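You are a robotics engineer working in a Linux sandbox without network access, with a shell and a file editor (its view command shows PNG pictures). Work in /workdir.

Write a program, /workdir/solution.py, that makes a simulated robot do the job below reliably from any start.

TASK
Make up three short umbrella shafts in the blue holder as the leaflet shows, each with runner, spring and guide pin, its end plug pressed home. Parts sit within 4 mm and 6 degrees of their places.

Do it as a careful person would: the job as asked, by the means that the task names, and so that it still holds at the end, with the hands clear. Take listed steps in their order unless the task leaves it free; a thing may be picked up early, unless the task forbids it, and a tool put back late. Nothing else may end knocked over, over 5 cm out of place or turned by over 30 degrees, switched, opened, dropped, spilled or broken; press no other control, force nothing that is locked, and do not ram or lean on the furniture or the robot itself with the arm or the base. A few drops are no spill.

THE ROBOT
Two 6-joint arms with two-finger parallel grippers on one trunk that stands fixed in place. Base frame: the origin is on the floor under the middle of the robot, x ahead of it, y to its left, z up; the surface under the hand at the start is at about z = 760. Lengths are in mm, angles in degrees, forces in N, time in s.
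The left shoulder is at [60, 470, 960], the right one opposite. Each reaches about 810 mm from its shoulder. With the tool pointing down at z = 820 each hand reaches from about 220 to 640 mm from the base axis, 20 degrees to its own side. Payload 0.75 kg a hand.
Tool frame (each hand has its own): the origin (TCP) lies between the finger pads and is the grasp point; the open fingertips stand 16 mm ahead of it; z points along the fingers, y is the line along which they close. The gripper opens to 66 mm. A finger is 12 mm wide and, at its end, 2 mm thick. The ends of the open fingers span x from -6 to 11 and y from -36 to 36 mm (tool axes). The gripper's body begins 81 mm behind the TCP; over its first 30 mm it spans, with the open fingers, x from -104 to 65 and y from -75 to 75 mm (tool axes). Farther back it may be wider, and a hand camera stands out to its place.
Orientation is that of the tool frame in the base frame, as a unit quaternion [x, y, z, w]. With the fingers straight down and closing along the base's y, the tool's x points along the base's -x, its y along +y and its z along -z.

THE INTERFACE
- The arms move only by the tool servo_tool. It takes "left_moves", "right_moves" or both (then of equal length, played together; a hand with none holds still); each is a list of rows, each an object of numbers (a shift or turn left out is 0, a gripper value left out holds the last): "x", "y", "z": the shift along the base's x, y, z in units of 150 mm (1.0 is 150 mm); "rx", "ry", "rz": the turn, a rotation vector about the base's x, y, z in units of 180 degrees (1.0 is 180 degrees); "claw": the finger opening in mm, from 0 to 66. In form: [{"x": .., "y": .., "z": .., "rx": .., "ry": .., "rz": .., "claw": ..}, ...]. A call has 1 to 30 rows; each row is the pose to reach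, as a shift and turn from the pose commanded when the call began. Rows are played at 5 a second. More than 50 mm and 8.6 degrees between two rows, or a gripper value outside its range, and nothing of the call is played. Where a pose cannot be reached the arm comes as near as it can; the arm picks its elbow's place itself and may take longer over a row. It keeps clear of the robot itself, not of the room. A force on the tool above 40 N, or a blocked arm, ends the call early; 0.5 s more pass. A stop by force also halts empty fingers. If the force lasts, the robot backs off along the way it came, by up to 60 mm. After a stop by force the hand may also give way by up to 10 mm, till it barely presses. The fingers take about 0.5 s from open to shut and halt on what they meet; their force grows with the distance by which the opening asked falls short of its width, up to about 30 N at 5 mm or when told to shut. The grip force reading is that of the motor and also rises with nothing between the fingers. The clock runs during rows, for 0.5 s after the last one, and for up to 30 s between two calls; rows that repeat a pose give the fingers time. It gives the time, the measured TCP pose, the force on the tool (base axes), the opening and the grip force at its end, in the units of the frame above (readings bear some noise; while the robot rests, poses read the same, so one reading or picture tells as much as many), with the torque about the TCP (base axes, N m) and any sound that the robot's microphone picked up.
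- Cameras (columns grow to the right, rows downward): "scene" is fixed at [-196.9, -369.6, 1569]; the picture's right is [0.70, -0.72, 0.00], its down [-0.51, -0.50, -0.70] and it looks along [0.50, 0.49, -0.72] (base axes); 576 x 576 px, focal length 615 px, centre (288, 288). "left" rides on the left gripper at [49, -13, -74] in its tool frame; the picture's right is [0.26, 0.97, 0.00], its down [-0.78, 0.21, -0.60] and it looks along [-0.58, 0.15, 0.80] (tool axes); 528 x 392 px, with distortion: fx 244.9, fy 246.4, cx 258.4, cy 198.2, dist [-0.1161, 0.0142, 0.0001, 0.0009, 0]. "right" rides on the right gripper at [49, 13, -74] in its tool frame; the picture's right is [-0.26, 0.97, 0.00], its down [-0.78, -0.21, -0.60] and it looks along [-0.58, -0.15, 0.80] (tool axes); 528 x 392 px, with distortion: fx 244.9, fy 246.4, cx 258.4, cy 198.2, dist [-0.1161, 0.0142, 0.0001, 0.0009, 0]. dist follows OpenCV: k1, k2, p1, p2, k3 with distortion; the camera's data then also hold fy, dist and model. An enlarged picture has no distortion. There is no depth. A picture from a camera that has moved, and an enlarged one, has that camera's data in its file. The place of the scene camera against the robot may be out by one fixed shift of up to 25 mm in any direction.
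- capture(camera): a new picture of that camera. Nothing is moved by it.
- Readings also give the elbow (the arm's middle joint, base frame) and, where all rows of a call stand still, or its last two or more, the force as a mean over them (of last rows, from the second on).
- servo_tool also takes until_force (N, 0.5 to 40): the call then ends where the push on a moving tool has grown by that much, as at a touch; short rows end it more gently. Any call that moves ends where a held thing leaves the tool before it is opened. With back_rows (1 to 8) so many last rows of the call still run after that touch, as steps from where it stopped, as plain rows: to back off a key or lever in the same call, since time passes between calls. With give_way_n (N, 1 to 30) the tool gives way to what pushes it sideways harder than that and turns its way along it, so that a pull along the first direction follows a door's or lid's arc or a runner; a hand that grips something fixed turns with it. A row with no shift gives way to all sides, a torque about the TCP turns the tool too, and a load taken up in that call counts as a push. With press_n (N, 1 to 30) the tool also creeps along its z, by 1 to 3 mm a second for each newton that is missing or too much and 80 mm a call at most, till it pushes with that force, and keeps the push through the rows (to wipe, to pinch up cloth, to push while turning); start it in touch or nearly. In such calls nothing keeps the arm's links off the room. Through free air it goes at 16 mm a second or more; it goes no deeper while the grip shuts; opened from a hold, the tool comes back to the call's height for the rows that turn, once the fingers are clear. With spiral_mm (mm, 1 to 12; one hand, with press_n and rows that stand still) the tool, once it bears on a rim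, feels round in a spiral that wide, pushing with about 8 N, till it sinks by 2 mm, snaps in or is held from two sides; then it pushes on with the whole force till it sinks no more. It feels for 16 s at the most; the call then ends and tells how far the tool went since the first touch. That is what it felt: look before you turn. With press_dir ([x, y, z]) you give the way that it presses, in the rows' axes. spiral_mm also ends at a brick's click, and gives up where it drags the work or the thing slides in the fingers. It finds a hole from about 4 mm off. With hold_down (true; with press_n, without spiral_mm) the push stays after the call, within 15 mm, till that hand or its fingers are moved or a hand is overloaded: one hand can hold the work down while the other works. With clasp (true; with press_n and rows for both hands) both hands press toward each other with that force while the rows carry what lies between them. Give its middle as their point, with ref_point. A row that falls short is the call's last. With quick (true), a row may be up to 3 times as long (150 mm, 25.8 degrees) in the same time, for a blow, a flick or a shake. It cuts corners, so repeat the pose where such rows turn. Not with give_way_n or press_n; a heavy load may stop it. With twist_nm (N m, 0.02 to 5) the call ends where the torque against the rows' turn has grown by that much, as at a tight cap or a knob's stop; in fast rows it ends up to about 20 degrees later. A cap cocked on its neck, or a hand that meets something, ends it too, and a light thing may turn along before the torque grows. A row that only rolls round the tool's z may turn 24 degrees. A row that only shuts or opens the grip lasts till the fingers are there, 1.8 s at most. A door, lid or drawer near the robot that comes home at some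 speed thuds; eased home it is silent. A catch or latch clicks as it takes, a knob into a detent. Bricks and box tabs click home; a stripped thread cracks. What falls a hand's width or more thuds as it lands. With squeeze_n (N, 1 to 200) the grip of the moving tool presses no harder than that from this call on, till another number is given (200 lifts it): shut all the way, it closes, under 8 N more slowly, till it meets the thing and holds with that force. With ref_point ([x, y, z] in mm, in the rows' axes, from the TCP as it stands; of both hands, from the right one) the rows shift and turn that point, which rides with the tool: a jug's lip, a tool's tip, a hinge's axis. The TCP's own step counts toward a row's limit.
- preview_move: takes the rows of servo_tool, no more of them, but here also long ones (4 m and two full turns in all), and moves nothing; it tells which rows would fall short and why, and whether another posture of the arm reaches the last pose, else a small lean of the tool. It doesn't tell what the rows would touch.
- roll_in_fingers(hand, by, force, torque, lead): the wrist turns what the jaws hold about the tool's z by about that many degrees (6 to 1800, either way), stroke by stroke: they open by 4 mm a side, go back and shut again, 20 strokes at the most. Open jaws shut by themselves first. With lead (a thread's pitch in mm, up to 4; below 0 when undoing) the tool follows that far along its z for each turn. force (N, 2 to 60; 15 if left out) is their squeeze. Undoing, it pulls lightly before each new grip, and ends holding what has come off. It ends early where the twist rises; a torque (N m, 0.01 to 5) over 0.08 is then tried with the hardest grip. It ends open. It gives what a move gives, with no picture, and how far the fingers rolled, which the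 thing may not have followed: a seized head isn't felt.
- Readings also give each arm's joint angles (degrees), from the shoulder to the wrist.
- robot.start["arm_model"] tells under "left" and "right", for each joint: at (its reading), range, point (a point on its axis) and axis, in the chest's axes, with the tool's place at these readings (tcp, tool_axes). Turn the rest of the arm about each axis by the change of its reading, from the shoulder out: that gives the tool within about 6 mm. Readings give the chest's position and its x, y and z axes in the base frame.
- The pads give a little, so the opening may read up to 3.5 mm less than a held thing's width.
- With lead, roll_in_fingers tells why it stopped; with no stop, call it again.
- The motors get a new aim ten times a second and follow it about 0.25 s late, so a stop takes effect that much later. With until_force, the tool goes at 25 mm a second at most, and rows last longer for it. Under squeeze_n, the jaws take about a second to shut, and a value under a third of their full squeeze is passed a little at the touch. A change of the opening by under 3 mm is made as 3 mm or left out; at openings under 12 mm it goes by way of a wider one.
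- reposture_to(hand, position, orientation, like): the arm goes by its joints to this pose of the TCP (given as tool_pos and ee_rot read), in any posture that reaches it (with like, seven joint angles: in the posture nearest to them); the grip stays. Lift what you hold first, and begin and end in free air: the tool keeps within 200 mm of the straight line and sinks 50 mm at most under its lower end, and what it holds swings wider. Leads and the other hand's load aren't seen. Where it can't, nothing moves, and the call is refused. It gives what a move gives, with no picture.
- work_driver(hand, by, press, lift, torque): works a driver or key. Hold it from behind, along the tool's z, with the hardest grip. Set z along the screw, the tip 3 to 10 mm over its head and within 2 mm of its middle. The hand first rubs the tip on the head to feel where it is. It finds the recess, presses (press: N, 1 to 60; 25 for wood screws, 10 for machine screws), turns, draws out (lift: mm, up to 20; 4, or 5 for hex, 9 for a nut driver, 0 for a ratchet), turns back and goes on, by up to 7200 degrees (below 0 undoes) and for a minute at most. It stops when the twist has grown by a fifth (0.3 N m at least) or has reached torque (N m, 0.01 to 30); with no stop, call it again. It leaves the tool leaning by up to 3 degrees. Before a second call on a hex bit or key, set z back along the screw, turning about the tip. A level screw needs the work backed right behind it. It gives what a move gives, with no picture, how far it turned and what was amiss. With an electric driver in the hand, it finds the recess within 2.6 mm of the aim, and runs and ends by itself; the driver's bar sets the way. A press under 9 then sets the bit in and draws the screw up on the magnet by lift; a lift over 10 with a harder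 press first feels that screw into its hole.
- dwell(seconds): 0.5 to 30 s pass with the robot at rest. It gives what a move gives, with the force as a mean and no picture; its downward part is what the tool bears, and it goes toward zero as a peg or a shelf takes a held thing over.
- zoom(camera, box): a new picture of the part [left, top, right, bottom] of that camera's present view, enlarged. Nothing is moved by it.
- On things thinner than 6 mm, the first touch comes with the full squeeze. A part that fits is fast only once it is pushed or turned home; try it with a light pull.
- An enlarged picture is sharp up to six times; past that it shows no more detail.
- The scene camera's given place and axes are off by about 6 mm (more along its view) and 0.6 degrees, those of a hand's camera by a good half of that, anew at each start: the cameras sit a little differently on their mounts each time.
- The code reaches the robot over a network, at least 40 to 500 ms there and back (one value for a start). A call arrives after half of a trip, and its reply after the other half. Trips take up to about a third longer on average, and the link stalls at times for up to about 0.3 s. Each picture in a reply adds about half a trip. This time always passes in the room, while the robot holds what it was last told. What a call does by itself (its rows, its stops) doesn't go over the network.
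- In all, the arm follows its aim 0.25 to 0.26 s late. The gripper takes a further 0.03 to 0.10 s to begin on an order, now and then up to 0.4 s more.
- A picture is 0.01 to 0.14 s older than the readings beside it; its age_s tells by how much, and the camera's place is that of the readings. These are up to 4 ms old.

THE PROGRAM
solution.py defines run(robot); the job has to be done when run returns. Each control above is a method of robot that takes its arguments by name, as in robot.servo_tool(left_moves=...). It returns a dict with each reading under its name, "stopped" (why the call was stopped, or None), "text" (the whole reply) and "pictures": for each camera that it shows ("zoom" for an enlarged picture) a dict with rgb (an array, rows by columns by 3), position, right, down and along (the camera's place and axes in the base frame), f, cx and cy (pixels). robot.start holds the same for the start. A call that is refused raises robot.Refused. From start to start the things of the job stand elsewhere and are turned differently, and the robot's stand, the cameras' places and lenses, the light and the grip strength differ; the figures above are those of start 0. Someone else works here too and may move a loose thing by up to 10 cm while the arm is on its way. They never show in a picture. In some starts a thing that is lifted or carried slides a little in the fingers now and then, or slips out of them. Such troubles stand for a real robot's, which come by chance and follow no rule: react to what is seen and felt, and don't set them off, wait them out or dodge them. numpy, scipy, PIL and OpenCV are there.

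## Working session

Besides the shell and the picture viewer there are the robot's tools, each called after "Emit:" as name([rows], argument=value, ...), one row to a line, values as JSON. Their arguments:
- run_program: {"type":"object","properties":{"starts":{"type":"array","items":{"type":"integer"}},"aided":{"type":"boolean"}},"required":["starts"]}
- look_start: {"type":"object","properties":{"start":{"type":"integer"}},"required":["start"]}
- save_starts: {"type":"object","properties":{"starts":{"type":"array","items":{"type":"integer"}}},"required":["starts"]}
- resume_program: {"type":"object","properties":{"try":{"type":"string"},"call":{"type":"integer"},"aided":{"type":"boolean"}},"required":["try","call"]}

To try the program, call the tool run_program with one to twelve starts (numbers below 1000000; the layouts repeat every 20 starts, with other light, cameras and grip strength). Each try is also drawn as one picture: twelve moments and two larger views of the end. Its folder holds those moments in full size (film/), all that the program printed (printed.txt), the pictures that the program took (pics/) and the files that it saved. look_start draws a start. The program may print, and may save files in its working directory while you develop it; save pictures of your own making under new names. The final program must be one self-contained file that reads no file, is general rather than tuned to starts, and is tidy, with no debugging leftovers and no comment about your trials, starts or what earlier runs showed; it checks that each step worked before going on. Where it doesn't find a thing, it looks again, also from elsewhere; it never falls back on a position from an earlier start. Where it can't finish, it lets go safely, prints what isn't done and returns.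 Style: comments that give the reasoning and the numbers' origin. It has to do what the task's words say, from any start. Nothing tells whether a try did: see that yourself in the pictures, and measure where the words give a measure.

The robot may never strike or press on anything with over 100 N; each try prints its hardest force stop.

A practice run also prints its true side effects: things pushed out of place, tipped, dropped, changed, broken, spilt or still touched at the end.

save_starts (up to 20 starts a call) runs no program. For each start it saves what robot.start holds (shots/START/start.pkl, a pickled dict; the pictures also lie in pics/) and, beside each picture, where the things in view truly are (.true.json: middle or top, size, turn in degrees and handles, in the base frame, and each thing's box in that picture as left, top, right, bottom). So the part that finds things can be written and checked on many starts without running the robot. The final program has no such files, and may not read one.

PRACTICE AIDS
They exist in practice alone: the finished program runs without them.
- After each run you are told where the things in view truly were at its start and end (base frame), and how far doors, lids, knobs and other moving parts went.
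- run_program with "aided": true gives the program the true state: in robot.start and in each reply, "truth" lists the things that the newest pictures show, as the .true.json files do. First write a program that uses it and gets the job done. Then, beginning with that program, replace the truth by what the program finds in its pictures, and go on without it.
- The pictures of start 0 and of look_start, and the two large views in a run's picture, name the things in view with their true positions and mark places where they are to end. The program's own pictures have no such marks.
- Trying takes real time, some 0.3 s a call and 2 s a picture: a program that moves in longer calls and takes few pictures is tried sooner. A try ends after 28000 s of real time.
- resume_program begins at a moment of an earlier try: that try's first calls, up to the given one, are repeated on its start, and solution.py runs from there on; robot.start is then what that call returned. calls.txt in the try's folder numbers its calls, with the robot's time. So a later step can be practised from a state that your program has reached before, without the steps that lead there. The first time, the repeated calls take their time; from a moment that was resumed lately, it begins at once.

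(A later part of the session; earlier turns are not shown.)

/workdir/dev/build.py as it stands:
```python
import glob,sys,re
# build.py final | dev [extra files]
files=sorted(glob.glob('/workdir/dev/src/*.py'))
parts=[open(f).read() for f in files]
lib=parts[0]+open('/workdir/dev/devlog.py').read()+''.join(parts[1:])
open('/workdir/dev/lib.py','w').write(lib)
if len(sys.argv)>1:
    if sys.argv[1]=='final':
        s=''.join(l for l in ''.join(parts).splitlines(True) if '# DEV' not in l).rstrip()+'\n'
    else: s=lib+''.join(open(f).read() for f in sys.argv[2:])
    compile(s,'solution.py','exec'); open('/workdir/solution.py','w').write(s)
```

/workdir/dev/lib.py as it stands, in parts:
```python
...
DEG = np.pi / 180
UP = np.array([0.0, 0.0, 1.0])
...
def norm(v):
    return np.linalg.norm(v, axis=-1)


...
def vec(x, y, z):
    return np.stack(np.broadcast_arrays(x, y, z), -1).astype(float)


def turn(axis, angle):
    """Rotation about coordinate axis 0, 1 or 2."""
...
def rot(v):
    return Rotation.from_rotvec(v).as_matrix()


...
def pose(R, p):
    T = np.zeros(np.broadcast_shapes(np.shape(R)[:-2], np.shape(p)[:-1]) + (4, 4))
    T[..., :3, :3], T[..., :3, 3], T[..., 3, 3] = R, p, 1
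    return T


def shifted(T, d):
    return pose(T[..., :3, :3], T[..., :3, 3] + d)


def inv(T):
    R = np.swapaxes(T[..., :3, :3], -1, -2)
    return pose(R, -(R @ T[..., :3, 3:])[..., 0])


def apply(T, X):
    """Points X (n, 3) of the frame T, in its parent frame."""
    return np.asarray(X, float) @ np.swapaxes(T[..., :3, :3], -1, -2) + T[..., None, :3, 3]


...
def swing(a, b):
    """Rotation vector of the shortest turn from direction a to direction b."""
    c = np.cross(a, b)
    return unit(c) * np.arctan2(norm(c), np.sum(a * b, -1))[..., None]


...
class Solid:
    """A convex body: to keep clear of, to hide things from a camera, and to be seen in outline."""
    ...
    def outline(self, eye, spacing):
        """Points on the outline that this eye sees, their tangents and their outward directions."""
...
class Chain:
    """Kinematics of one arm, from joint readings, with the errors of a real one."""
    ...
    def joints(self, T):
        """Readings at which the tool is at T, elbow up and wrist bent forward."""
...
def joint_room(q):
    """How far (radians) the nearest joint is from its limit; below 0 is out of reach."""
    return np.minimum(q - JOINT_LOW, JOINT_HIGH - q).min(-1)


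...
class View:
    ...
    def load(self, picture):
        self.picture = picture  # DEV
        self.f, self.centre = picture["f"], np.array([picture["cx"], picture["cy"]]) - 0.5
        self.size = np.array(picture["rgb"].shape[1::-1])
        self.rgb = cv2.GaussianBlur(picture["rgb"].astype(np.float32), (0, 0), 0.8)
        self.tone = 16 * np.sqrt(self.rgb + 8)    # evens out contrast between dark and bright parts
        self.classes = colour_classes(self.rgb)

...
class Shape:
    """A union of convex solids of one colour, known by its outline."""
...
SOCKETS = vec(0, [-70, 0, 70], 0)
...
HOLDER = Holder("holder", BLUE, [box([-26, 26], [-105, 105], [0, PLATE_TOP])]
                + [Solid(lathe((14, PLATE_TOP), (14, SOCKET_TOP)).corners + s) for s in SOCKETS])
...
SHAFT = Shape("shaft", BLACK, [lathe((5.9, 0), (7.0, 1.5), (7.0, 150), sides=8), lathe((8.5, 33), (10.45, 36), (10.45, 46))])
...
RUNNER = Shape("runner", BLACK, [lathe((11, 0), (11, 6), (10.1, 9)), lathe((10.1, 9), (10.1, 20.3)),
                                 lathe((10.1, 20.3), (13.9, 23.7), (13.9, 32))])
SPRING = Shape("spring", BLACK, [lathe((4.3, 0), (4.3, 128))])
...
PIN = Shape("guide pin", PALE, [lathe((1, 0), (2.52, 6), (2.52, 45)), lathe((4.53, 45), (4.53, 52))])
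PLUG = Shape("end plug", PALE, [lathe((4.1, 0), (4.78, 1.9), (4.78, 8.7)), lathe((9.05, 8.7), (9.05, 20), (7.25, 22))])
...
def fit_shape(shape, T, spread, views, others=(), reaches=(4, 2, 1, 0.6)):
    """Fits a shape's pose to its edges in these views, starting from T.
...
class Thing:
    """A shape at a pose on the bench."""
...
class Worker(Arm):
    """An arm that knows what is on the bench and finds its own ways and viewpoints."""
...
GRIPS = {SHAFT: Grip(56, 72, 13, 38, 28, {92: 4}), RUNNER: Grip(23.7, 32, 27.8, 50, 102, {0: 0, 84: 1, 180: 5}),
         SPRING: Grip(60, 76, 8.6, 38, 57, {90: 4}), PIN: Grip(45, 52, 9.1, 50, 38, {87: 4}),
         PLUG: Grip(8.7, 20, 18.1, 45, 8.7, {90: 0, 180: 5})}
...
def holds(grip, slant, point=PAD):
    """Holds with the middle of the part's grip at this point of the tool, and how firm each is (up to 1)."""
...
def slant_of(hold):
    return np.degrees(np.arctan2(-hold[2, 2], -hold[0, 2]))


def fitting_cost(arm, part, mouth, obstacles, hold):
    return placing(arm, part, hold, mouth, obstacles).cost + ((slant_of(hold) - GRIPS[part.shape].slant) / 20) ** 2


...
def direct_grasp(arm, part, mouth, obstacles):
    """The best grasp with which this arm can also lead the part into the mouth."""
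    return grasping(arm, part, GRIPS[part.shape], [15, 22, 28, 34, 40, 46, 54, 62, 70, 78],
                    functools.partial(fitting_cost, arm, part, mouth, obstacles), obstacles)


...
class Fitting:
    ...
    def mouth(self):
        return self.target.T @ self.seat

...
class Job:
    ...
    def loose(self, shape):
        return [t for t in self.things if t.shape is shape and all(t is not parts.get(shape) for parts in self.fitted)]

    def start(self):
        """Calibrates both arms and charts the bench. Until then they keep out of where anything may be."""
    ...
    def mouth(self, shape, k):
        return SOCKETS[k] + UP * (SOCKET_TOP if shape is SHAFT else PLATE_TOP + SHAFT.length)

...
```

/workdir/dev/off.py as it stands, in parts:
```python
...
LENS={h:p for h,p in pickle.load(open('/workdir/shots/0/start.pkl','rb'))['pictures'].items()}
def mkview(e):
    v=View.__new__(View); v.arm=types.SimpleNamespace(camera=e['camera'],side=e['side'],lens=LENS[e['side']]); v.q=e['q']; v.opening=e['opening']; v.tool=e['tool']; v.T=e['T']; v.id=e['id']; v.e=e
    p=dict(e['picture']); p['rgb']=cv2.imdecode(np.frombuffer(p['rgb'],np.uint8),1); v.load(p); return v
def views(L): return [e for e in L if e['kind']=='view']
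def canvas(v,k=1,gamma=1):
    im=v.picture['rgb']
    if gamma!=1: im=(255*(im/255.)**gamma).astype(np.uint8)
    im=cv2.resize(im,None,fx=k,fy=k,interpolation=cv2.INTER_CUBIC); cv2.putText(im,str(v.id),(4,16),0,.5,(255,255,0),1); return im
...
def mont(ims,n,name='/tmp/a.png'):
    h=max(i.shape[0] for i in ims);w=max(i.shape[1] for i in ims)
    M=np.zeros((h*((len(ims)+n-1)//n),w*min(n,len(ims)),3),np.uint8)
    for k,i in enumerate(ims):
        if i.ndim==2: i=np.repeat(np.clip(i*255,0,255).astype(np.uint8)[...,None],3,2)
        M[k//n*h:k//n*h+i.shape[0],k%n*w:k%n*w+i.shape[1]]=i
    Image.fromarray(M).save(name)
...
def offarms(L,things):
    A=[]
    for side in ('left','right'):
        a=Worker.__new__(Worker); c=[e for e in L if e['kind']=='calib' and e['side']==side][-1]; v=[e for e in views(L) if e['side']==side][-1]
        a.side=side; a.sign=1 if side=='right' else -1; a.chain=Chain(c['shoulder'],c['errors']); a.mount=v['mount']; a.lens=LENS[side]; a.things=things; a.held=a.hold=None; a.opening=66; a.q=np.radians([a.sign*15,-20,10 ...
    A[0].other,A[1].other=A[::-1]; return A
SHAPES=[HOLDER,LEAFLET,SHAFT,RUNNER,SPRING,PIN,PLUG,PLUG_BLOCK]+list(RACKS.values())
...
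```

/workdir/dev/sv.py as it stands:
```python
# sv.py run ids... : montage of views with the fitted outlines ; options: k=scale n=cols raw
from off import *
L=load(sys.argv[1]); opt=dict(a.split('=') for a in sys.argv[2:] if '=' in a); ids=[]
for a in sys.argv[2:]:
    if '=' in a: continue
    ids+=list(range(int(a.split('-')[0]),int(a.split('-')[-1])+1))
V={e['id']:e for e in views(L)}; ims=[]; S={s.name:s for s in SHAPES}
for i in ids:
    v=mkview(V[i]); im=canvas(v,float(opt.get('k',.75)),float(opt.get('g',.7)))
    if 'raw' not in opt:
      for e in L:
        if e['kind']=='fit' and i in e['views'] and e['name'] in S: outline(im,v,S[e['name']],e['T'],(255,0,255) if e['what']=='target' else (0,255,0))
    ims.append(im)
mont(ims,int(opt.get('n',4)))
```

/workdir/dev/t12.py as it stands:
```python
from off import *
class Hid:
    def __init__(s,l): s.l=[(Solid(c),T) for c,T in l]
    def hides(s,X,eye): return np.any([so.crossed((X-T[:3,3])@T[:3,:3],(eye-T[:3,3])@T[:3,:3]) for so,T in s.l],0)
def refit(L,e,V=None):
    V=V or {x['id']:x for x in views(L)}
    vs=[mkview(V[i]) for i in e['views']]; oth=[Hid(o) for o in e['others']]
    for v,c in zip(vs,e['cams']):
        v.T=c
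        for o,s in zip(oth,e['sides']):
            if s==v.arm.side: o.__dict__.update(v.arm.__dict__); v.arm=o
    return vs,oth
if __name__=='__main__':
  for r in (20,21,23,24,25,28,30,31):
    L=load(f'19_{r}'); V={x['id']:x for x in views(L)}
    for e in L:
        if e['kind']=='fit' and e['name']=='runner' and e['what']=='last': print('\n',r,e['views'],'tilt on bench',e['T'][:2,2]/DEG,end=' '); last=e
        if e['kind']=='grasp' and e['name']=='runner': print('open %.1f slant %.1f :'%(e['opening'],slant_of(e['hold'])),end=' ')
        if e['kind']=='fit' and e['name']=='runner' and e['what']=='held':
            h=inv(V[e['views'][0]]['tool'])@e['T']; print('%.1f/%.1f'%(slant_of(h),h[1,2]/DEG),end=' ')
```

View /tmp/a.png

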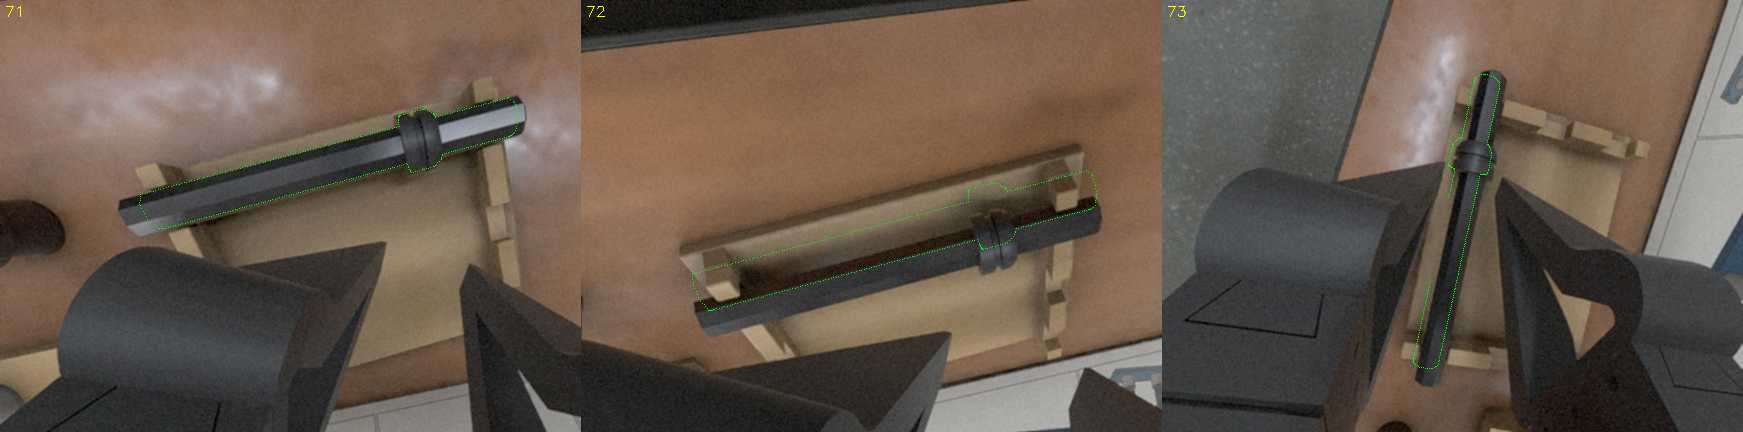

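```bash
cd /workdir/dev && cat > t18.py <<'E'
from t13 import *
for r in sys.argv[1:]:
    L=load(r); V={x['id']:x for x in views(L)}; row=None
    for k,e in enumerate(L):
        if e['kind']=='grasp':
            if row: print(r,name,side,' '.join(row))
            row=[]; name=e['name']
        if e['kind']=='fit' and e['what']=='target' and name=='runner' and e['share']>.3:
            m=apply(e['T'],[[0,0,150]])[0]+e['shifts'][0]; s=SOCKETS[norm(SOCKETS-m).argmin()]; row.append(str((m-s)[:2].round(1))); side=V[e['views'][0]]['side'][0]+str(s[1])+' q '+str(np.degrees(V[e['views'][0]]['q']).round().astype(int))
E
python3 t18.py 19_{20,21,23,24,25,28,30,31}
```

```text
19_20 runner r-70.0 q [ 39  41  55  32  84 -89] [0.4 0.2] [0.6 0.4] [0.1 0.3]
19_20 runner r0.0 q [ 66  44  52 -40  72  73] [0.8 0.2] [0.8 0. ] [ 0.4 -0.1]
19_20 runner l70.0 q [-61  20  95  50  52 -85] [0.6 0.4] [0.4 0.6] [2.8 0.7]
19_21 runner l-70.0 q [-68  43  55  43  65 -73] [ 1.3 -0.1] [ 0.5 -0.3] [ 0.7 -0.4]
19_21 runner r0.0 q [ 66  44  53 -41  71  73] [ 1.4 -0.8] [ 0.7 -0.4] [ 0.1 -0.8]
19_21 runner l70.0 q [-61  20  94  50  52 -86] [1.1 0.4] [1.1 0.5] [1.  0.5]
19_23 runner r-70.0 q [  29   31   73   36   87 -110] [ 0.1 -0.6] [ 0.6 -0.9] [ 0.6 -1.6]
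19_23 runner r0.0 q [ 61  25  86 -43  59  85] [ 1.5 -0.4] [ 1.2 -0.2] [ 1.  -1.6]
19_23 runner r70.0 q [ 62  42  53 -30  77  78] [ 1.5 -0.1] [0.3 0. ] [ 1.  -0.1]
19_24 runner l-70.0 q [-62  45  51  45  71 -79] [ 1.1 -0.6] [ 0.6 -0.6] [ 1.5 -0.2]
19_24 runner l0.0 q [-58  30  78  48  57 -79] [ 1.1 -0.8] [ 1.2 -0.6] [ 1.3 -0.4]
19_24 runner l70.0 q [-52  19  96  50  47 -79] [1.2 0. ] [0.9 0.1] [0.2 0. ]
19_25 runner r-70.0 q [ 38  40  56  37  83 -94] [-0.6  0.2] [0.3 0.2] [-0.3  0.5]
19_25 runner r0.0 q [ 65  41  57 -37  67  80] [ 1.2 -1.3] [ 1.6 -1.6] [ 0.4 -1.4]
19_25 runner l70.0 q [-60  21  93  46  56 -84] [ 0.9 -0.5] [ 0.6 -0.3] [ 0.9 -0.4]
19_25 runner l70.0 q [-59  20  95  47  53 -81] [ 0.9 -0. ] [0.8 0.2] [0.9 0.2]
19_28 runner r-70.0 q [ 38  41  57  38  83 -90] [0.2 0.4] [0.3 0.1] [0.1 0.6]
19_28 runner r0.0 q [ 66  44  53 -37  71  76] [ 0.8 -0.2] [ 1.2 -0.5] [ 1.4 -0.7]
19_28 runner l70.0 q [-61  20  94  49  54 -85] [1.8 0.3] [1.7 0.3] [2.2 0.3]
19_30 runner l-70.0 q [-59  46  50  38  74 -77] [ 0.3 -0.5] [-0.  -0.2] [ 0.4 -0.3]
19_30 runner l0.0 q [-54  29  80  41  56 -80] [0.8 0. ] [1.6 0.6] [1.2 1.2]
19_30 runner l70.0 q [-48  18  99  46  45 -81] [1.5 0.1] [ 1.2 -0.2] [2.3 0.3]
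19_31 runner l-70.0 q [-61  43  56  42  68 -78] [ 1.  -0.2] [ 1.1 -0. ] [0.7 0.5]
19_31 runner l0.0 q [-56  28  82  45  55 -84] [ 1.6 -0.1] [1.5 0.3] [1.6 0.1]
19_31 runner l70.0 q [-51  18  98  47  47 -85] [1. 0.] [0.5 0.2] [1.8 0.8]
```

```bash
cd /workdir/dev && cat > t19.py <<'E'
from t13 import *
S={s.name:s for s in SHAPES}; ims=[]; R=collections.defaultdict(list)
for r in [f'19_{r}' for r in (20,21,23,24,25,30)]:
    L=load(r); V={x['id']:x for x in views(L)}; pend=[]
    for e in L:
        if e['kind']=='fit' and e['what']=='target': tg=e
        if e['kind']=='fit' and e['what']=='held': hd=e
        if e['kind']=='tag' and e['tag'].startswith('after'):
            v=mkview(V[e['view']]); own=v.arm.side==V[tg['views'][0]]['side']; shape=S[e['tag'][6:]]
            if shape is SHAFT: m=pose(np.eye(3),SOCKETS[norm(SOCKETS-hd['T'][:3,3]).argmin()]+36*UP); tt=Thing(HOLDER,np.eye(4))
            else: m=tg['T']@pose(np.eye(3),150*UP); tt=Thing(SHAFT,tg['T'])
            Rr=rot(swing(hd['T'][:3,2],m[:3,2]))@hd['T'][:3,:3]; out=[]; im=canvas(v,.42,.6)
            for h in {SHAFT:[-28,-24,-20],RUNNER:[-102,-98,-90],SPRING:[-50,-100],PIN:[-45,-34,-17],PLUG:[-8.7,-7.3]}[shape]:
                f=fit_shape(shape,pose(Rr,m[:3,3]+h*m[:3,2]),[1,1,1,.01,.01,.01],[v],[tt],(3,1.5,.8)); out+=[f.share,(inv(m)@f.T)[2,3]]
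                if len(out)==2: outline(im,v,shape,f.T)
            R[shape.name,own].append(out)
            if r=='19_20' and own or r=='19_23' and own and shape in (SPRING,PIN): ims.append(im)
for k,x in R.items(): print(k,len(x)); print(np.percentile(x,[0,50,100],axis=0))
mont(ims,7)
E
python3 t19.py; python3 - <<'E'
import pickle
s=pickle.load(open('/workdir/shots/0/start.pkl','rb'))
m=s['arm_model']['right']; print([(j['range']) for j in (m['joints'] if 'joints' in m else m)])
E
```

```text
('shaft', True) 18
[[  0.5  -27.89   0.57 -26.29   0.39 -21.26]
 [  0.75 -27.25   0.7  -25.56   0.52 -20.44]
 [  0.85 -25.38   0.8  -24.1    0.59 -19.17]]
('shaft', False) 18
[[  0.43 -27.82   0.34 -26.04   0.26 -21.31]
 [  0.69 -27.13   0.68 -25.31   0.51 -20.24]
 [  0.8  -26.6    0.83 -24.51   0.61 -18.53]]
('runner', False) 18
[[   0.   -103.41    0.   -101.04    0.11  -91.51]
 [   0.7  -102.13    0.59 -100.11    0.19  -91.17]
 [   1.   -101.49    1.    -98.      0.29  -89.67]]
('runner', True) 18
[[   0.53 -102.35    0.4  -101.33    0.17  -92.2 ]
 [   0.73 -101.76    0.62 -100.1     0.29  -90.14]
 [   0.81 -100.76    0.76  -98.43    0.47  -88.37]]
('spring', False) 12
[[   0.02  -50.01    0.04 -102.2 ]
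 [   0.04  -50.      0.1  -100.  ]
 [   0.22  -50.      0.19  -98.37]]
('spring', True) 12
[[   0.07  -50.01    0.08 -101.01]
 [   0.11  -50.      0.15 -100.  ]
 [   0.24  -50.      0.35  -98.16]]
('guide pin', False) 11
[[  0.03 -46.     0.   -34.39   0.   -18.57]
 [  0.11 -45.12   0.07 -34.     0.11 -16.51]
 [  0.36 -44.63   0.23 -32.5    0.24 -14.62]]
('guide pin', True) 11
[[  0.05 -45.72   0.11 -35.79   0.07 -18.89]
 [  0.15 -45.06   0.2  -33.2    0.17 -18.02]
 [  0.39 -44.66   0.29 -32.02   0.3  -16.38]]
('end plug', False) 3
[[ 0.04 -8.61  0.03 -7.81]
 [ 0.19 -8.34  0.15 -7.6 ]
 [ 1.   -8.05  1.   -6.3 ]]
('end plug', True) 3
[[ 0.37 -9.31  0.35 -8.92]
 [ 0.54 -8.79  0.54 -8.68]
 [ 0.91 -8.06  0.91 -8.03]]Traceback (most recent call last):
  File "<stdin>", line 3, in <module>
TypeError: string indices must be integers, not 'str'
```

View /tmp/a.png

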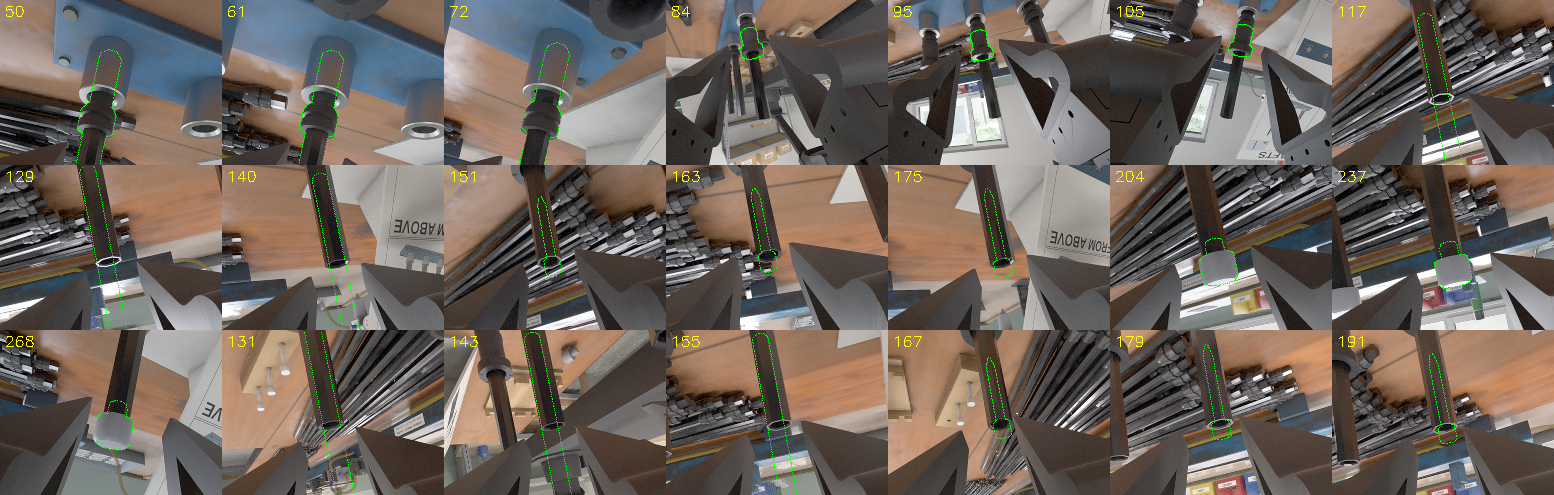

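```bash
cd /workdir/dev && grep -n -i "stop\|force" ../runs/019_start20/calls.txt | head -5; python3 - <<'E'
from off import *
s=pickle.load(open('/workdir/shots/0/start.pkl','rb'))
print(s['arm_model']['right']['range'])
L=load('19_20'); M=[e for e in L if e['kind']=='move']
odd=collections.Counter()
for e in M:
    for l in e['reply']['text'].splitlines():
        if not l.startswith(('left_','right_','t:','chest')): odd[l[:200]]+=1; 
print(odd.most_common(10))
print([(e['call'],e['reply']['stopped']) for e in M if e['reply']['stopped']])
e=[e for e in M if e['call']==649][0]; print({k:v for k,v in e['reply'].items() if k not in('text','truth')})
for r in (20,23,25):
  for e in load(f'19_{r}'):
    if e['kind']=='move' and e['rows'] is not None and e['touching'] and e['reply'][e['side']+'_force'][2]>20: print(r,e['call'],e['reply'][e['side']+'_force'],np.degrees(e['aim']-e['q']),e['rows'][-1,:3]*150,np.degrees(e['lag'][6:12]))
L=load('19_30'); e=[e for e in L if e['kind']=='state'][-1]; a=offarms(L,[])[1]; h=e['arms'][1]['hold']; print(slant_of(h),apply(h,[[0,0,48.5]]))
T=pose(turn(2,np.arange(-180,180,4)*DEG),[0,70,158])@inv(h); q=a.chain.joints(shifted(T[:,None],vec(0,0,[-38,18]))); k=joint_room(q).min(1).argmax(); print(np.degrees(q[k]))
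E
```

```text
[[-175.0, 175.0], [-104.0, 70.0], [0.0, 0.0], [2.0, 178.0], [-175.0, 175.0], [-105.0, 126.0], [-175.0, 175.0]]
[('stops so far: 1, the hardest at 40 N', 47), ("right joints allow a turn about the tool's z of: [80.0, -260.0]", 42), ("right joints allow a turn about the tool's z of: [70.0, -270.0]", 38), ("right joints allow a turn about the tool's z of: [110.0, -230.0]", 29), ("left joints allow a turn about the tool's z of: [270.0, -80.0]", 26), ("right joints allow a turn about the tool's z of: [90.0, -250.0]", 26), ("left joints allow a turn about the tool's z of: [170.0, -170.0]", 23), ("right joints allow a turn about the tool's z of: [120.0, -220.0]", 23), ("left joints allow a turn about the tool's z of: [20.0, -330.0]", 20), ("right joints allow a turn about the tool's z of: [200.0, -150.0]", 18)]
[(775, 'stopped in row 1 (right hand): the force on the tool passed its limit at 40 N (the readings are from after the stop); the commanded pose is now the measured one')]
{'stopped': None, 't': 1533.4, 'left_tool_pos': [443.8, 34.3, 991.6], 'left_ee_rot': [0.92, 0.073, -0.189, 0.336], 'left_force': [2.6, -2.2, 0.7], 'left_torque': [-0.02, -0.16, 0.1], 'left_opening': 42.1, 'left_finger_force': 0.0, 'left_joint angles': [34.7, 40.4, 0.0, 53.0, 45.3, 80.7, -141.7], 'left_elbow': [257.1, 334.1, 1149.9], 'right_tool_pos': [414.3, -41.3, 934.5], 'right_ee_rot': [0.193, 0.879, -0.117, 0.421], 'right_force': [-0.1, 1.0, 15.0], 'right_torque': [-0.17, -0.14, -0.08], 'right_opening': 16.5, 'right_finger_force': 32.1, 'right_joint angles': [66.8, 45.2, 0.0, 58.5, -51.8, 85.1, 100.4], 'right_elbow': [161.1, -236.1, 1129.0], "right joints allow a turn about the tool's z of": [70.0, -270.0], 'chest position': [-0.2, -0.2, 960.0], 'chest axes': [[1.0, 0.0, 0.0002], [0.0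, 1.0, 0.0], [-0.0002, 0.0, 1.0]], 'heard': 'snap', 'pictures': {}}
20 655 [4.3, 7.6, 21.7] [ 0.06  1.14  0.85  2.58 -0.15  0.29] [ 0.11 -0.37 -6.13] [ 0.   -0.15 -0.12 -0.55 -0.44  0.  ]
20 752 [3.9, 7.6, 23.2] [ 0.    0.8   2.34  2.58 -0.39  0.51] [-1.87 -2.82 -6.76] [ 0.   -0.15 -0.13 -0.55 -0.43  0.  ]
20 841 [0.0, 0.0, 22.7] [-0.09  1.37  0.75 -1.72  0.27  0.12] [-1.34  1.8  -4.77] [ 0.   -0.15 -0.12 -0.49 -0.2   0.  ]
23 703 [-2.5, 4.1, 20.3] [-0.07  1.61  1.61 -0.74  0.87  0.14] [-0.36  3.28 -9.47] [ 0.   -0.16 -0.13 -0.54 -0.42  0.  ]
23 706 [2.3, -4.2, 24.6] [ 0.14  1.75  2.54 -1.4   0.93  0.62] [ -0.83   4.1  -10.11] [ 0.   -0.16 -0.13 -0.54 -0.42  0.  ]
25 822 [-0.8, 0.8, 20.3] [ 0.1   1.41  1.02 -1.76  0.09  0.22] [-1.08  1.52 -7.36] [ 0.   -0.16 -0.13 -0.53 -0.33  0.  ]
25 825 [-0.3, 0.1, 23.0] [ 0.12  1.9   1.38 -1.95  0.1   0.27] [-1.34  1.58 -7.68] [ 0.   -0.16 -0.13 -0.53 -0.33  0.  ]
44.97034455018549 [[2.68 0.38 6.16]]
[[57.19 67.74 10.98 -1.32 56.66 -0.01]
 [57.17 62.64 10.98 -1.24 61.76 -0.14]]
```

```bash
cd /workdir/dev && python3 - <<'E'
from off import *
L=load('19_20'); M=[e for e in L if e['kind']=='move']
for e in M:
    if 770<=e['call']<=780: r=e['reply']; print(e['call'],r['t'],e['side'],e['T'][:3,3],e['want'][:3,3],e['T'][:3,2],e['claw'],r[e['side']+'_opening'],r[e['side']+'_force'],np.degrees(e['aim']-e['q']))
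E
cat ../runs/019_start20/printed.txt | tail -8; python3 sv.py 19_20 238-240 k=.8
```

```text
770 1811.3 right [-104.96  -30.66   53.99] [-105.03  -29.45   55.02] [-0.09  0.01 -1.  ] 15.6 15.4 [-5.7, -9.3, 0.6] [-0.09 -1.78 -0.17  0.26 -0.06 -0.12]
771 1812.3 right [-104.56  -30.17   53.71] [-105.03  -29.45   55.02] [-0.09  0.01 -1.  ] 15.6 15.4 [3.2, 6.3, -0.2] [-0.07 -1.81 -0.18  0.23  0.13 -0.1 ]
773 1814.6 right [-105.24  -28.83   28.96] [-105.43  -29.19   29.43] [-0.09  0.02 -1.  ] 15.6 15.4 [2.7, 3.5, -0.2] [-0.16 -2.    0.35  0.28 -0.27 -0.15]
774 1816.4 right [-106.15  -29.81   20.93] [-105.43  -29.19   21.43] [-0.1   0.01 -1.  ] 15.6 15.4 [-2.7, -5.5, -0.7] [-0.18 -1.95  0.22  0.31 -0.44  0.02]
775 1817.2 right [-104.5   -29.6    23.86] [-104.5   -29.6    23.86] [-0.09  0.02 -1.  ] 0.0 7.8 [-0.5, -0.1, -0.1] [-0.08 -1.58  0.12  0.4  -0.32 -0.14]
776 1819.8 right [-105.29  -31.78   54.76] [-104.5   -29.6    57.86] [-0.09  0.01 -1.  ] 0.0 8.0 [5.6, 9.5, -1.2] [-0.11 -2.   -0.24  0.31 -0.17 -0.1 ]
777 1822.6 right [-137.02 -146.19   54.89] [-135.35 -144.21   57.63] [-0.   -0.01 -1.  ] 0.0 8.0 [1.5, 3.9, -1.8] [-0.16 -1.75 -0.43  0.06  0.05 -0.09]
778 1824.8 right [-136.03 -146.82   28.6 ] [-135.35 -144.21   30.63] [-0.01 -0.01 -1.  ] 0.0 8.0 [0.6, 1.2, -2.1] [-0.02 -1.88 -0.07  0.11 -0.51 -0.07]
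779 1826.8 right [-135.78 -146.01   24.04] [-135.35 -144.21   22.13] [-0.   -0.01 -1.  ] 0.0 7.8 [1.7, 2.4, 0.1] [-0.04 -1.39 -0.08  0.08 -0.8   0.34]
780 1828.3 right [-134.56 -144.58   24.09] [-134.56 -144.58   24.09] [ 0. -0. -1.] 28.1 27.8 [0.4, -0.1, 0.9] [-0.03 -1.41 -0.04  0.15 -0.34  0.22]
Trying again: the fingers did not close on the end plug.
Trying again: the fingers did not close on the end plug.
SOUND 649 heard: snap
Trying again: the fingers did not close on the end plug.
SOUND 743 heard: snap
SOUND 832 heard: snap
```

View /tmp/a.png

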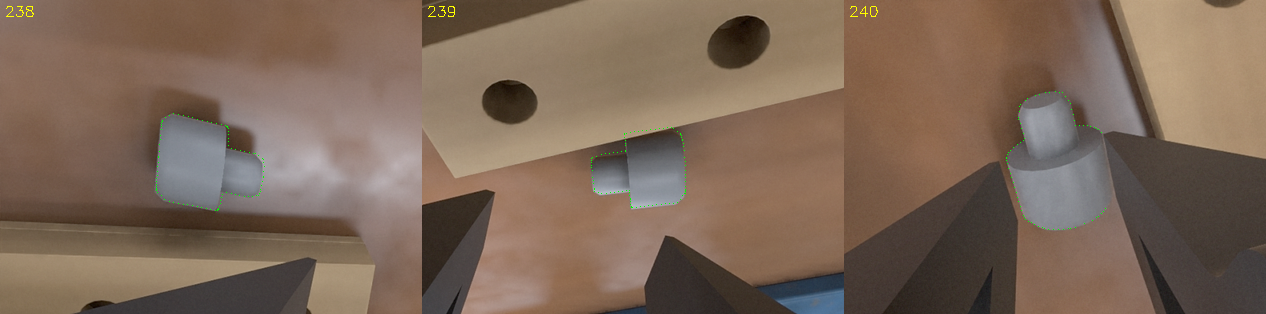

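```bash
cd /workdir/dev && cat >> off.py <<'E'
def restore(e):
    job=Job.__new__(Job); P=[]
    for n,sol,T in e['things']:
        c=[s for s in SHAPES if s.name==n and (n not in('rest','block') or np.allclose(np.ptp(s.solids[0].corners,axis=0),np.ptp(sol[0],axis=0),atol=1))]
        P.append(Thing(c[0] if c else Shape(n,None,[Solid(x) for x in sol],15),T))
    job.things=P[:e['n']]; job.fitted=[{P[i].shape:P[i] for i in f} for f in e['fitted']]; job.arms=[]; job.missed=np.zeros(3)
    for side,d in zip(('left','right'),e['arms']):
        a=Worker.__new__(Worker); a.__dict__.update(d); a.side=side; a.sign=1 if side=='right' else -1; a.chain=Chain(d['shoulder'],d['errors']); a.nominal=Chain(np.array([60.,-470*a.sign,960]))
        a.lens=LENS[side]; a.things=job.things; a.held=None if d['held'] is None else P[d['held']]; a.intended=[]; a.parked=np.radians([[a.sign*w,-20,105,0,70,0] for w in (15,0,30)]); job.arms.append(a)
    job.arms[0].other,job.arms[1].other=job.arms[::-1]; return job
def states(L): return [e for e in L if e['kind']=='state']
E
python3 - <<'E'
from off import *
L=load('19_30'); S=states(L); e=[s for s in S if s['call']<622][-1]; job=restore(e); pin=job.loose(PIN)[0]
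for a in job.arms: print([round(float(fitting_cost(a,pin,job.mouth(PIN,2),job.things,holds(GRIPS[PIN],s*DEG)[0])),1) for s in (15,22,28,34,40,46,54)], a.chain.base[:3,3])
g=direct_grasp(job.arms[1],pin,job.mouth(PIN,2),job.things); print(g.cost,slant_of(inv(g.T)@pin.T))
for e in L:
    if e['kind']=='grasp' and e['name']=='guide pin': print(slant_of(e['hold']),e['off'][:3],e['off'][3:]/DEG)
    if e['kind']=='move' and 620<e['call']<630: print(e['call'],e['side'],np.degrees(e['q']),e['T'][:3,2])
E
```

```text
[3.1, 2.0, 1.2, 0.6, 0.2, 0.0, 0.0] [-410.56  391.67  201.29]
[3.4, 2.7, 2.7, inf, inf, inf, inf] [-405.66 -547.06  202.65]
2.6725555565022274 27.999999999999986
46.18732727189591 [-0.09 -0.43  0.58] [ 0.06  0.18 -0.15]
45.89846575708542 [ 0.04 -0.44 -1.11] [-0.19 -0.   -0.08]
621 right [ 48.85  15.3  118.23 -61.32  27.19  58.51] [ 0.62  0.12 -0.77]
623 right [ 58.5   50.57  73.6  -58.31  92.53 128.99] [ 0.55 -0.72 -0.42]
625 right [ 58.41  54.01  72.59 -58.28  91.25 130.5 ] [ 0.55 -0.72 -0.42]
626 right [ 58.41  54.92  72.32 -58.2   90.85 131.33] [ 0.55 -0.72 -0.42]
627 right [ 58.42  54.91  72.33 -58.23  90.94 131.28] [ 0.55 -0.72 -0.42]
27.919578432384473 [-0.49 -0.24  0.24] [-0.17  0.09 -0.04]
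628 right [ 58.38  50.61  73.52 -58.41  92.61 128.74] [ 0.55 -0.72 -0.42]
629 right [ 58.38  50.61  73.52 -58.41  92.61 128.74] [ 0.55 -0.72 -0.42]
```

```bash
cd /workdir/dev && cat > t20.py <<'E'
from off import *
R=collections.defaultdict(list)
for r in sys.argv[1:]:
    for e in load(r):
        if e['kind']=='fit' and e['what'] in('locate','last','rest'): R[e['what'],e['name']].append((min(int(s) if s!='-' else 0 for s in e['shares'].split('/')),f"{r.split('_')[1]}v{e['views'][0]}:{e['shares']}"))
for k in sorted(R): x=sorted(R[k]); print(k,len(x),'med',x[len(x)//2][0],' '.join(s for _,s in x[:5]))
E
python3 t20.py 19_{20,21,23,24,25,28,30,31}
```

```text
('last', 'end plug') 18 med 86 23v195:69 25v199:69 30v44:69 23v47:72 21v54:76
('last', 'guide pin') 12 med 87 30v165:57 23v159:66 30v152:68 20v167:69 23v171:77
('last', 'runner') 42 med 75 25v105:63 21v119:64 23v100:65 30v105:65 30v93:68
('last', 'shaft') 25 med 90 31v73:27 30v49:75 30v60:77 31v62:80 20v65:82
('last', 'spring') 14 med 58 30v140:46 20v121:49 23v123:54 20v109:55 20v132:56
('locate', 'end plug') 31 med 78 23v38:0/0 21v45:14/55 30v42:55/51 21v52:79/62 31v44:83/62
('locate', 'guide pin') 12 med 85 30v163:58/81 30v174:80/69 20v141:70/95 30v150:80/73 20v153:80/88
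('locate', 'runner') 45 med 73 21v94:89/63 30v38:64/72 24v103:79/66 20v96:79/70 25v89:70/78
('locate', 'shaft') 25 med 75 31v71:76/37 24v84:57/71 25v37:83/58 28v37:78/58 24v39:75/60
('locate', 'spring') 14 med 61 30v127:45/76 30v114:47/81 24v137:49/84 21v128:52/91 23v133:53/88
```

```bash
cd /workdir/dev; wc -l src/*; cat src/00_head.py src/10_geom.py src/15_solid.py
```

```text
   30 src/00_head.py
   91 src/10_geom.py
   84 src/15_solid.py
  247 src/20_arm.py
   85 src/30_view.py
   73 src/32_shapes.py
   38 src/33_parts.py
  120 src/35_fit.py
  218 src/40_plan.py
   80 src/45_calib.py
  157 src/50_chart.py
  135 src/55_grasp.py
  229 src/60_handle.py
  213 src/70_job.py
 1800 total
"""Makes up three short umbrella shafts in the blue holder, in the leaflet's order."""
import collections
import contextlib
import functools
import itertools

import cv2
import numpy as np
from scipy.linalg import block_diag
from scipy.optimize import least_squares
from scipy.spatial import ConvexHull
from scipy.spatial.transform import Rotation

DEG = np.pi / 180
UP = np.array([0.0, 0.0, 1.0])
RNG = np.random.default_rng(0)


class Trouble(Exception):
    """A step did not work; the caller may look again and retry."""


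class NoWay(Trouble):
    """No move was found, and none was made."""


class Missing(Trouble):
    """A part was looked for everywhere in vain."""


# ---------------------------------------------------------------- geometry
# Poses are 4x4 matrices. Most helpers take stacks of them, so that thousands
# of candidate poses can be weighed at once.

def norm(v):
    return np.linalg.norm(v, axis=-1)


def unit(v):
    return v / np.maximum(norm(v), 1e-9)[..., None]


def vec(x, y, z):
    return np.stack(np.broadcast_arrays(x, y, z), -1).astype(float)


def turn(axis, angle):
    """Rotation about coordinate axis 0, 1 or 2."""
    R = np.zeros(np.shape(angle) + (3, 3))
    i, j = (axis + 1) % 3, (axis + 2) % 3
    R[..., axis, axis] = 1
    R[..., i, i] = R[..., j, j] = np.cos(angle)
    R[..., j, i] = np.sin(angle)
    R[..., i, j] = -np.sin(angle)
    return R


def rot(v):
    return Rotation.from_rotvec(v).as_matrix()


def rotvec(R):
    return Rotation.from_matrix(R).as_rotvec()


def pose(R, p):
    T = np.zeros(np.broadcast_shapes(np.shape(R)[:-2], np.shape(p)[:-1]) + (4, 4))
    T[..., :3, :3], T[..., :3, 3], T[..., 3, 3] = R, p, 1
    return T


def shifted(T, d):
    return pose(T[..., :3, :3], T[..., :3, 3] + d)


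def inv(T):
    R = np.swapaxes(T[..., :3, :3], -1, -2)
    return pose(R, -(R @ T[..., :3, 3:])[..., 0])


def apply(T, X):
    """Points X (n, 3) of the frame T, in its parent frame."""
    return np.asarray(X, float) @ np.swapaxes(T[..., :3, :3], -1, -2) + T[..., None, :3, 3]


def nudged(T, x):
    """T shifted by x[:3] and turned about its own origin by x[3:]."""
    return pose(rot(x[..., 3:]) @ T[..., :3, :3], T[..., :3, 3] + x[..., :3])


def gap(A, B):
    """The x for which nudged(B, x) is A."""
    return np.concatenate([A[..., :3, 3] - B[..., :3, 3],
                           rotvec(A[..., :3, :3] @ np.swapaxes(B[..., :3, :3], -1, -2))], -1)


def swing(a, b):
    """Rotation vector of the shortest turn from direction a to direction b."""
    c = np.cross(a, b)
    return unit(c) * np.arctan2(norm(c), np.sum(a * b, -1))[..., None]


def facing(heading, dip, spin=0.0):
    """Axes whose z has this compass heading and dips so far below the horizon.
    With no spin, x (a hand's camera side) is the underside."""
    return turn(2, heading) @ turn(1, np.pi / 2 + dip) @ turn(2, spin)


def ramp(x, zero, one):
    return np.clip((x - zero) / (one - zero), 0, 1)


def circle(radius, count):
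    a = (np.arange(count) + 0.5) * 2 * np.pi / count
    return radius * vec(np.cos(a), np.sin(a), 0)


def grid(*axes):
    return [a.ravel() for a in np.meshgrid(*axes, indexing="ij")]


# ------------------------------------------------------------------ solids

class Solid:
    """A convex body: to keep clear of, to hide things from a camera, and to be seen in outline."""

    def __init__(self, points):
        self.hull = ConvexHull(points)
        self.corners = self.hull.points[self.hull.vertices]
        self.faces = np.unique(self.hull.equations.round(4), axis=0).astype(np.float32)
        self.middle = (self.corners.min(0) + self.corners.max(0)) / 2
        self.radius = norm(self.corners - self.middle).max()

    def heights(self, X):
        """How far points are outside each face."""
        return X.astype(np.float32) @ self.faces[:, :3].T + self.faces[:, 3]

    def crossed(self, X, eye):
        """Which lines from X to the eye pass through the body."""
        X, eye = np.broadcast_arrays(X, eye)
        near = norm(np.cross(self.middle - X, unit(eye - X))) < self.radius
        a, b = self.heights(X[near]), self.heights(eye[near])
        t = a / np.where(a == b, 1e-9, a - b)
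        near[near] = (np.where(a > 0, t, 0).max(1) < np.where(b > 0, t, 1).min(1)) & ~np.any((a > 0) & (b > 0), 1)
        return near

    def outline(self, eye, spacing):
        """Points on the outline that this eye sees, their tangents and their outward directions."""
        front = self.hull.equations @ np.r_[eye, 1] > 0
        face, k = np.nonzero(front[:, None] & ~front[self.hull.neighbors])
        a, b = (self.hull.points[self.hull.simplices[face, (k + i) % 3]] for i in (1, 2))
        reached = np.cumsum(norm(b - a))
        s = np.arange(spacing / 2, reached.max(initial=0), spacing)
        edge = np.searchsorted(reached, s)
        tangent = unit(b - a)[edge]
        X = b[edge] - tangent * (reached[edge] - s)[:, None]
        outward = unit(np.cross(tangent, eye - X))
        return X, tangent, outward * np.sign(np.sum(outward * (X - self.middle), 1))[:, None]

    @functools.cache
    def skin(self, spacing):
        """Points all over the surface."""
        points = [self.corners]
        for triangle in self.hull.points[self.hull.simplices]:
            n = int(1.5 * norm(triangle - np.roll(triangle, 1, 0)).max() / spacing) + 1
            i, j = np.triu_indices(n + 1)
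            points.append(vec(i, j - i, n - j) @ triangle / n)
        points = np.concatenate(points)
        return points[np.unique(np.floor(points / spacing), axis=0, return_index=True)[1]]


def box(x, y, z):
    return Solid(vec(*grid(x, y, z)))


def prism(x, y, z):
    """An outline in x and z, drawn out along y."""
    return Solid(np.vstack([vec(x, side, z) for side in y]))


def lathe(*profile, sides=24):
    """A solid round the z axis through these (radius, z)."""
    return Solid(np.vstack([circle(r, sides) + z * UP for r, z in profile]))


# The hand in the tool frame, and the forearm from the wrist's centre, as the
# other hand's camera shows them. A finger's y counts outward from its pad.
FINGER = np.vstack([vec(*grid([-1.8, 8.7], [0, 2], [16.5])), vec(*grid([-28, 28], [0, 23], [-44])),
                    vec(*grid([-30, 30], [0, 23], [-52])), vec(*grid([-22, 22], [2, 23], [-74]))])
PALM = [box([-26, 26], [-76, 76], [-102, -70]),                           # the fingers' rail
        prism([20, 55, 67, 52, 20], [-25, 25], [-76, -67, -82, -93, -90]),    # the camera
        prism([-20, -93, -110, -70, -20], [-27, 27], [-115, -93, -124, -142, -138]),    # the bracket opposite
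        lathe((44, -102), (44, -225), sides=8)]     # the wrist
FOREARM_BODY = box([-32, 32], [-36, 36], [-320, 25])


@functools.cache
def fingers(opening):
    return [Solid((FINGER + [0, opening / 2, 0]) * [1, s, 1]) for s in (-1, 1)]


def behind_fingers(X, eye, opening):
    return np.any([finger.crossed(X, eye) for finger in fingers(round(opening))], 0)
```

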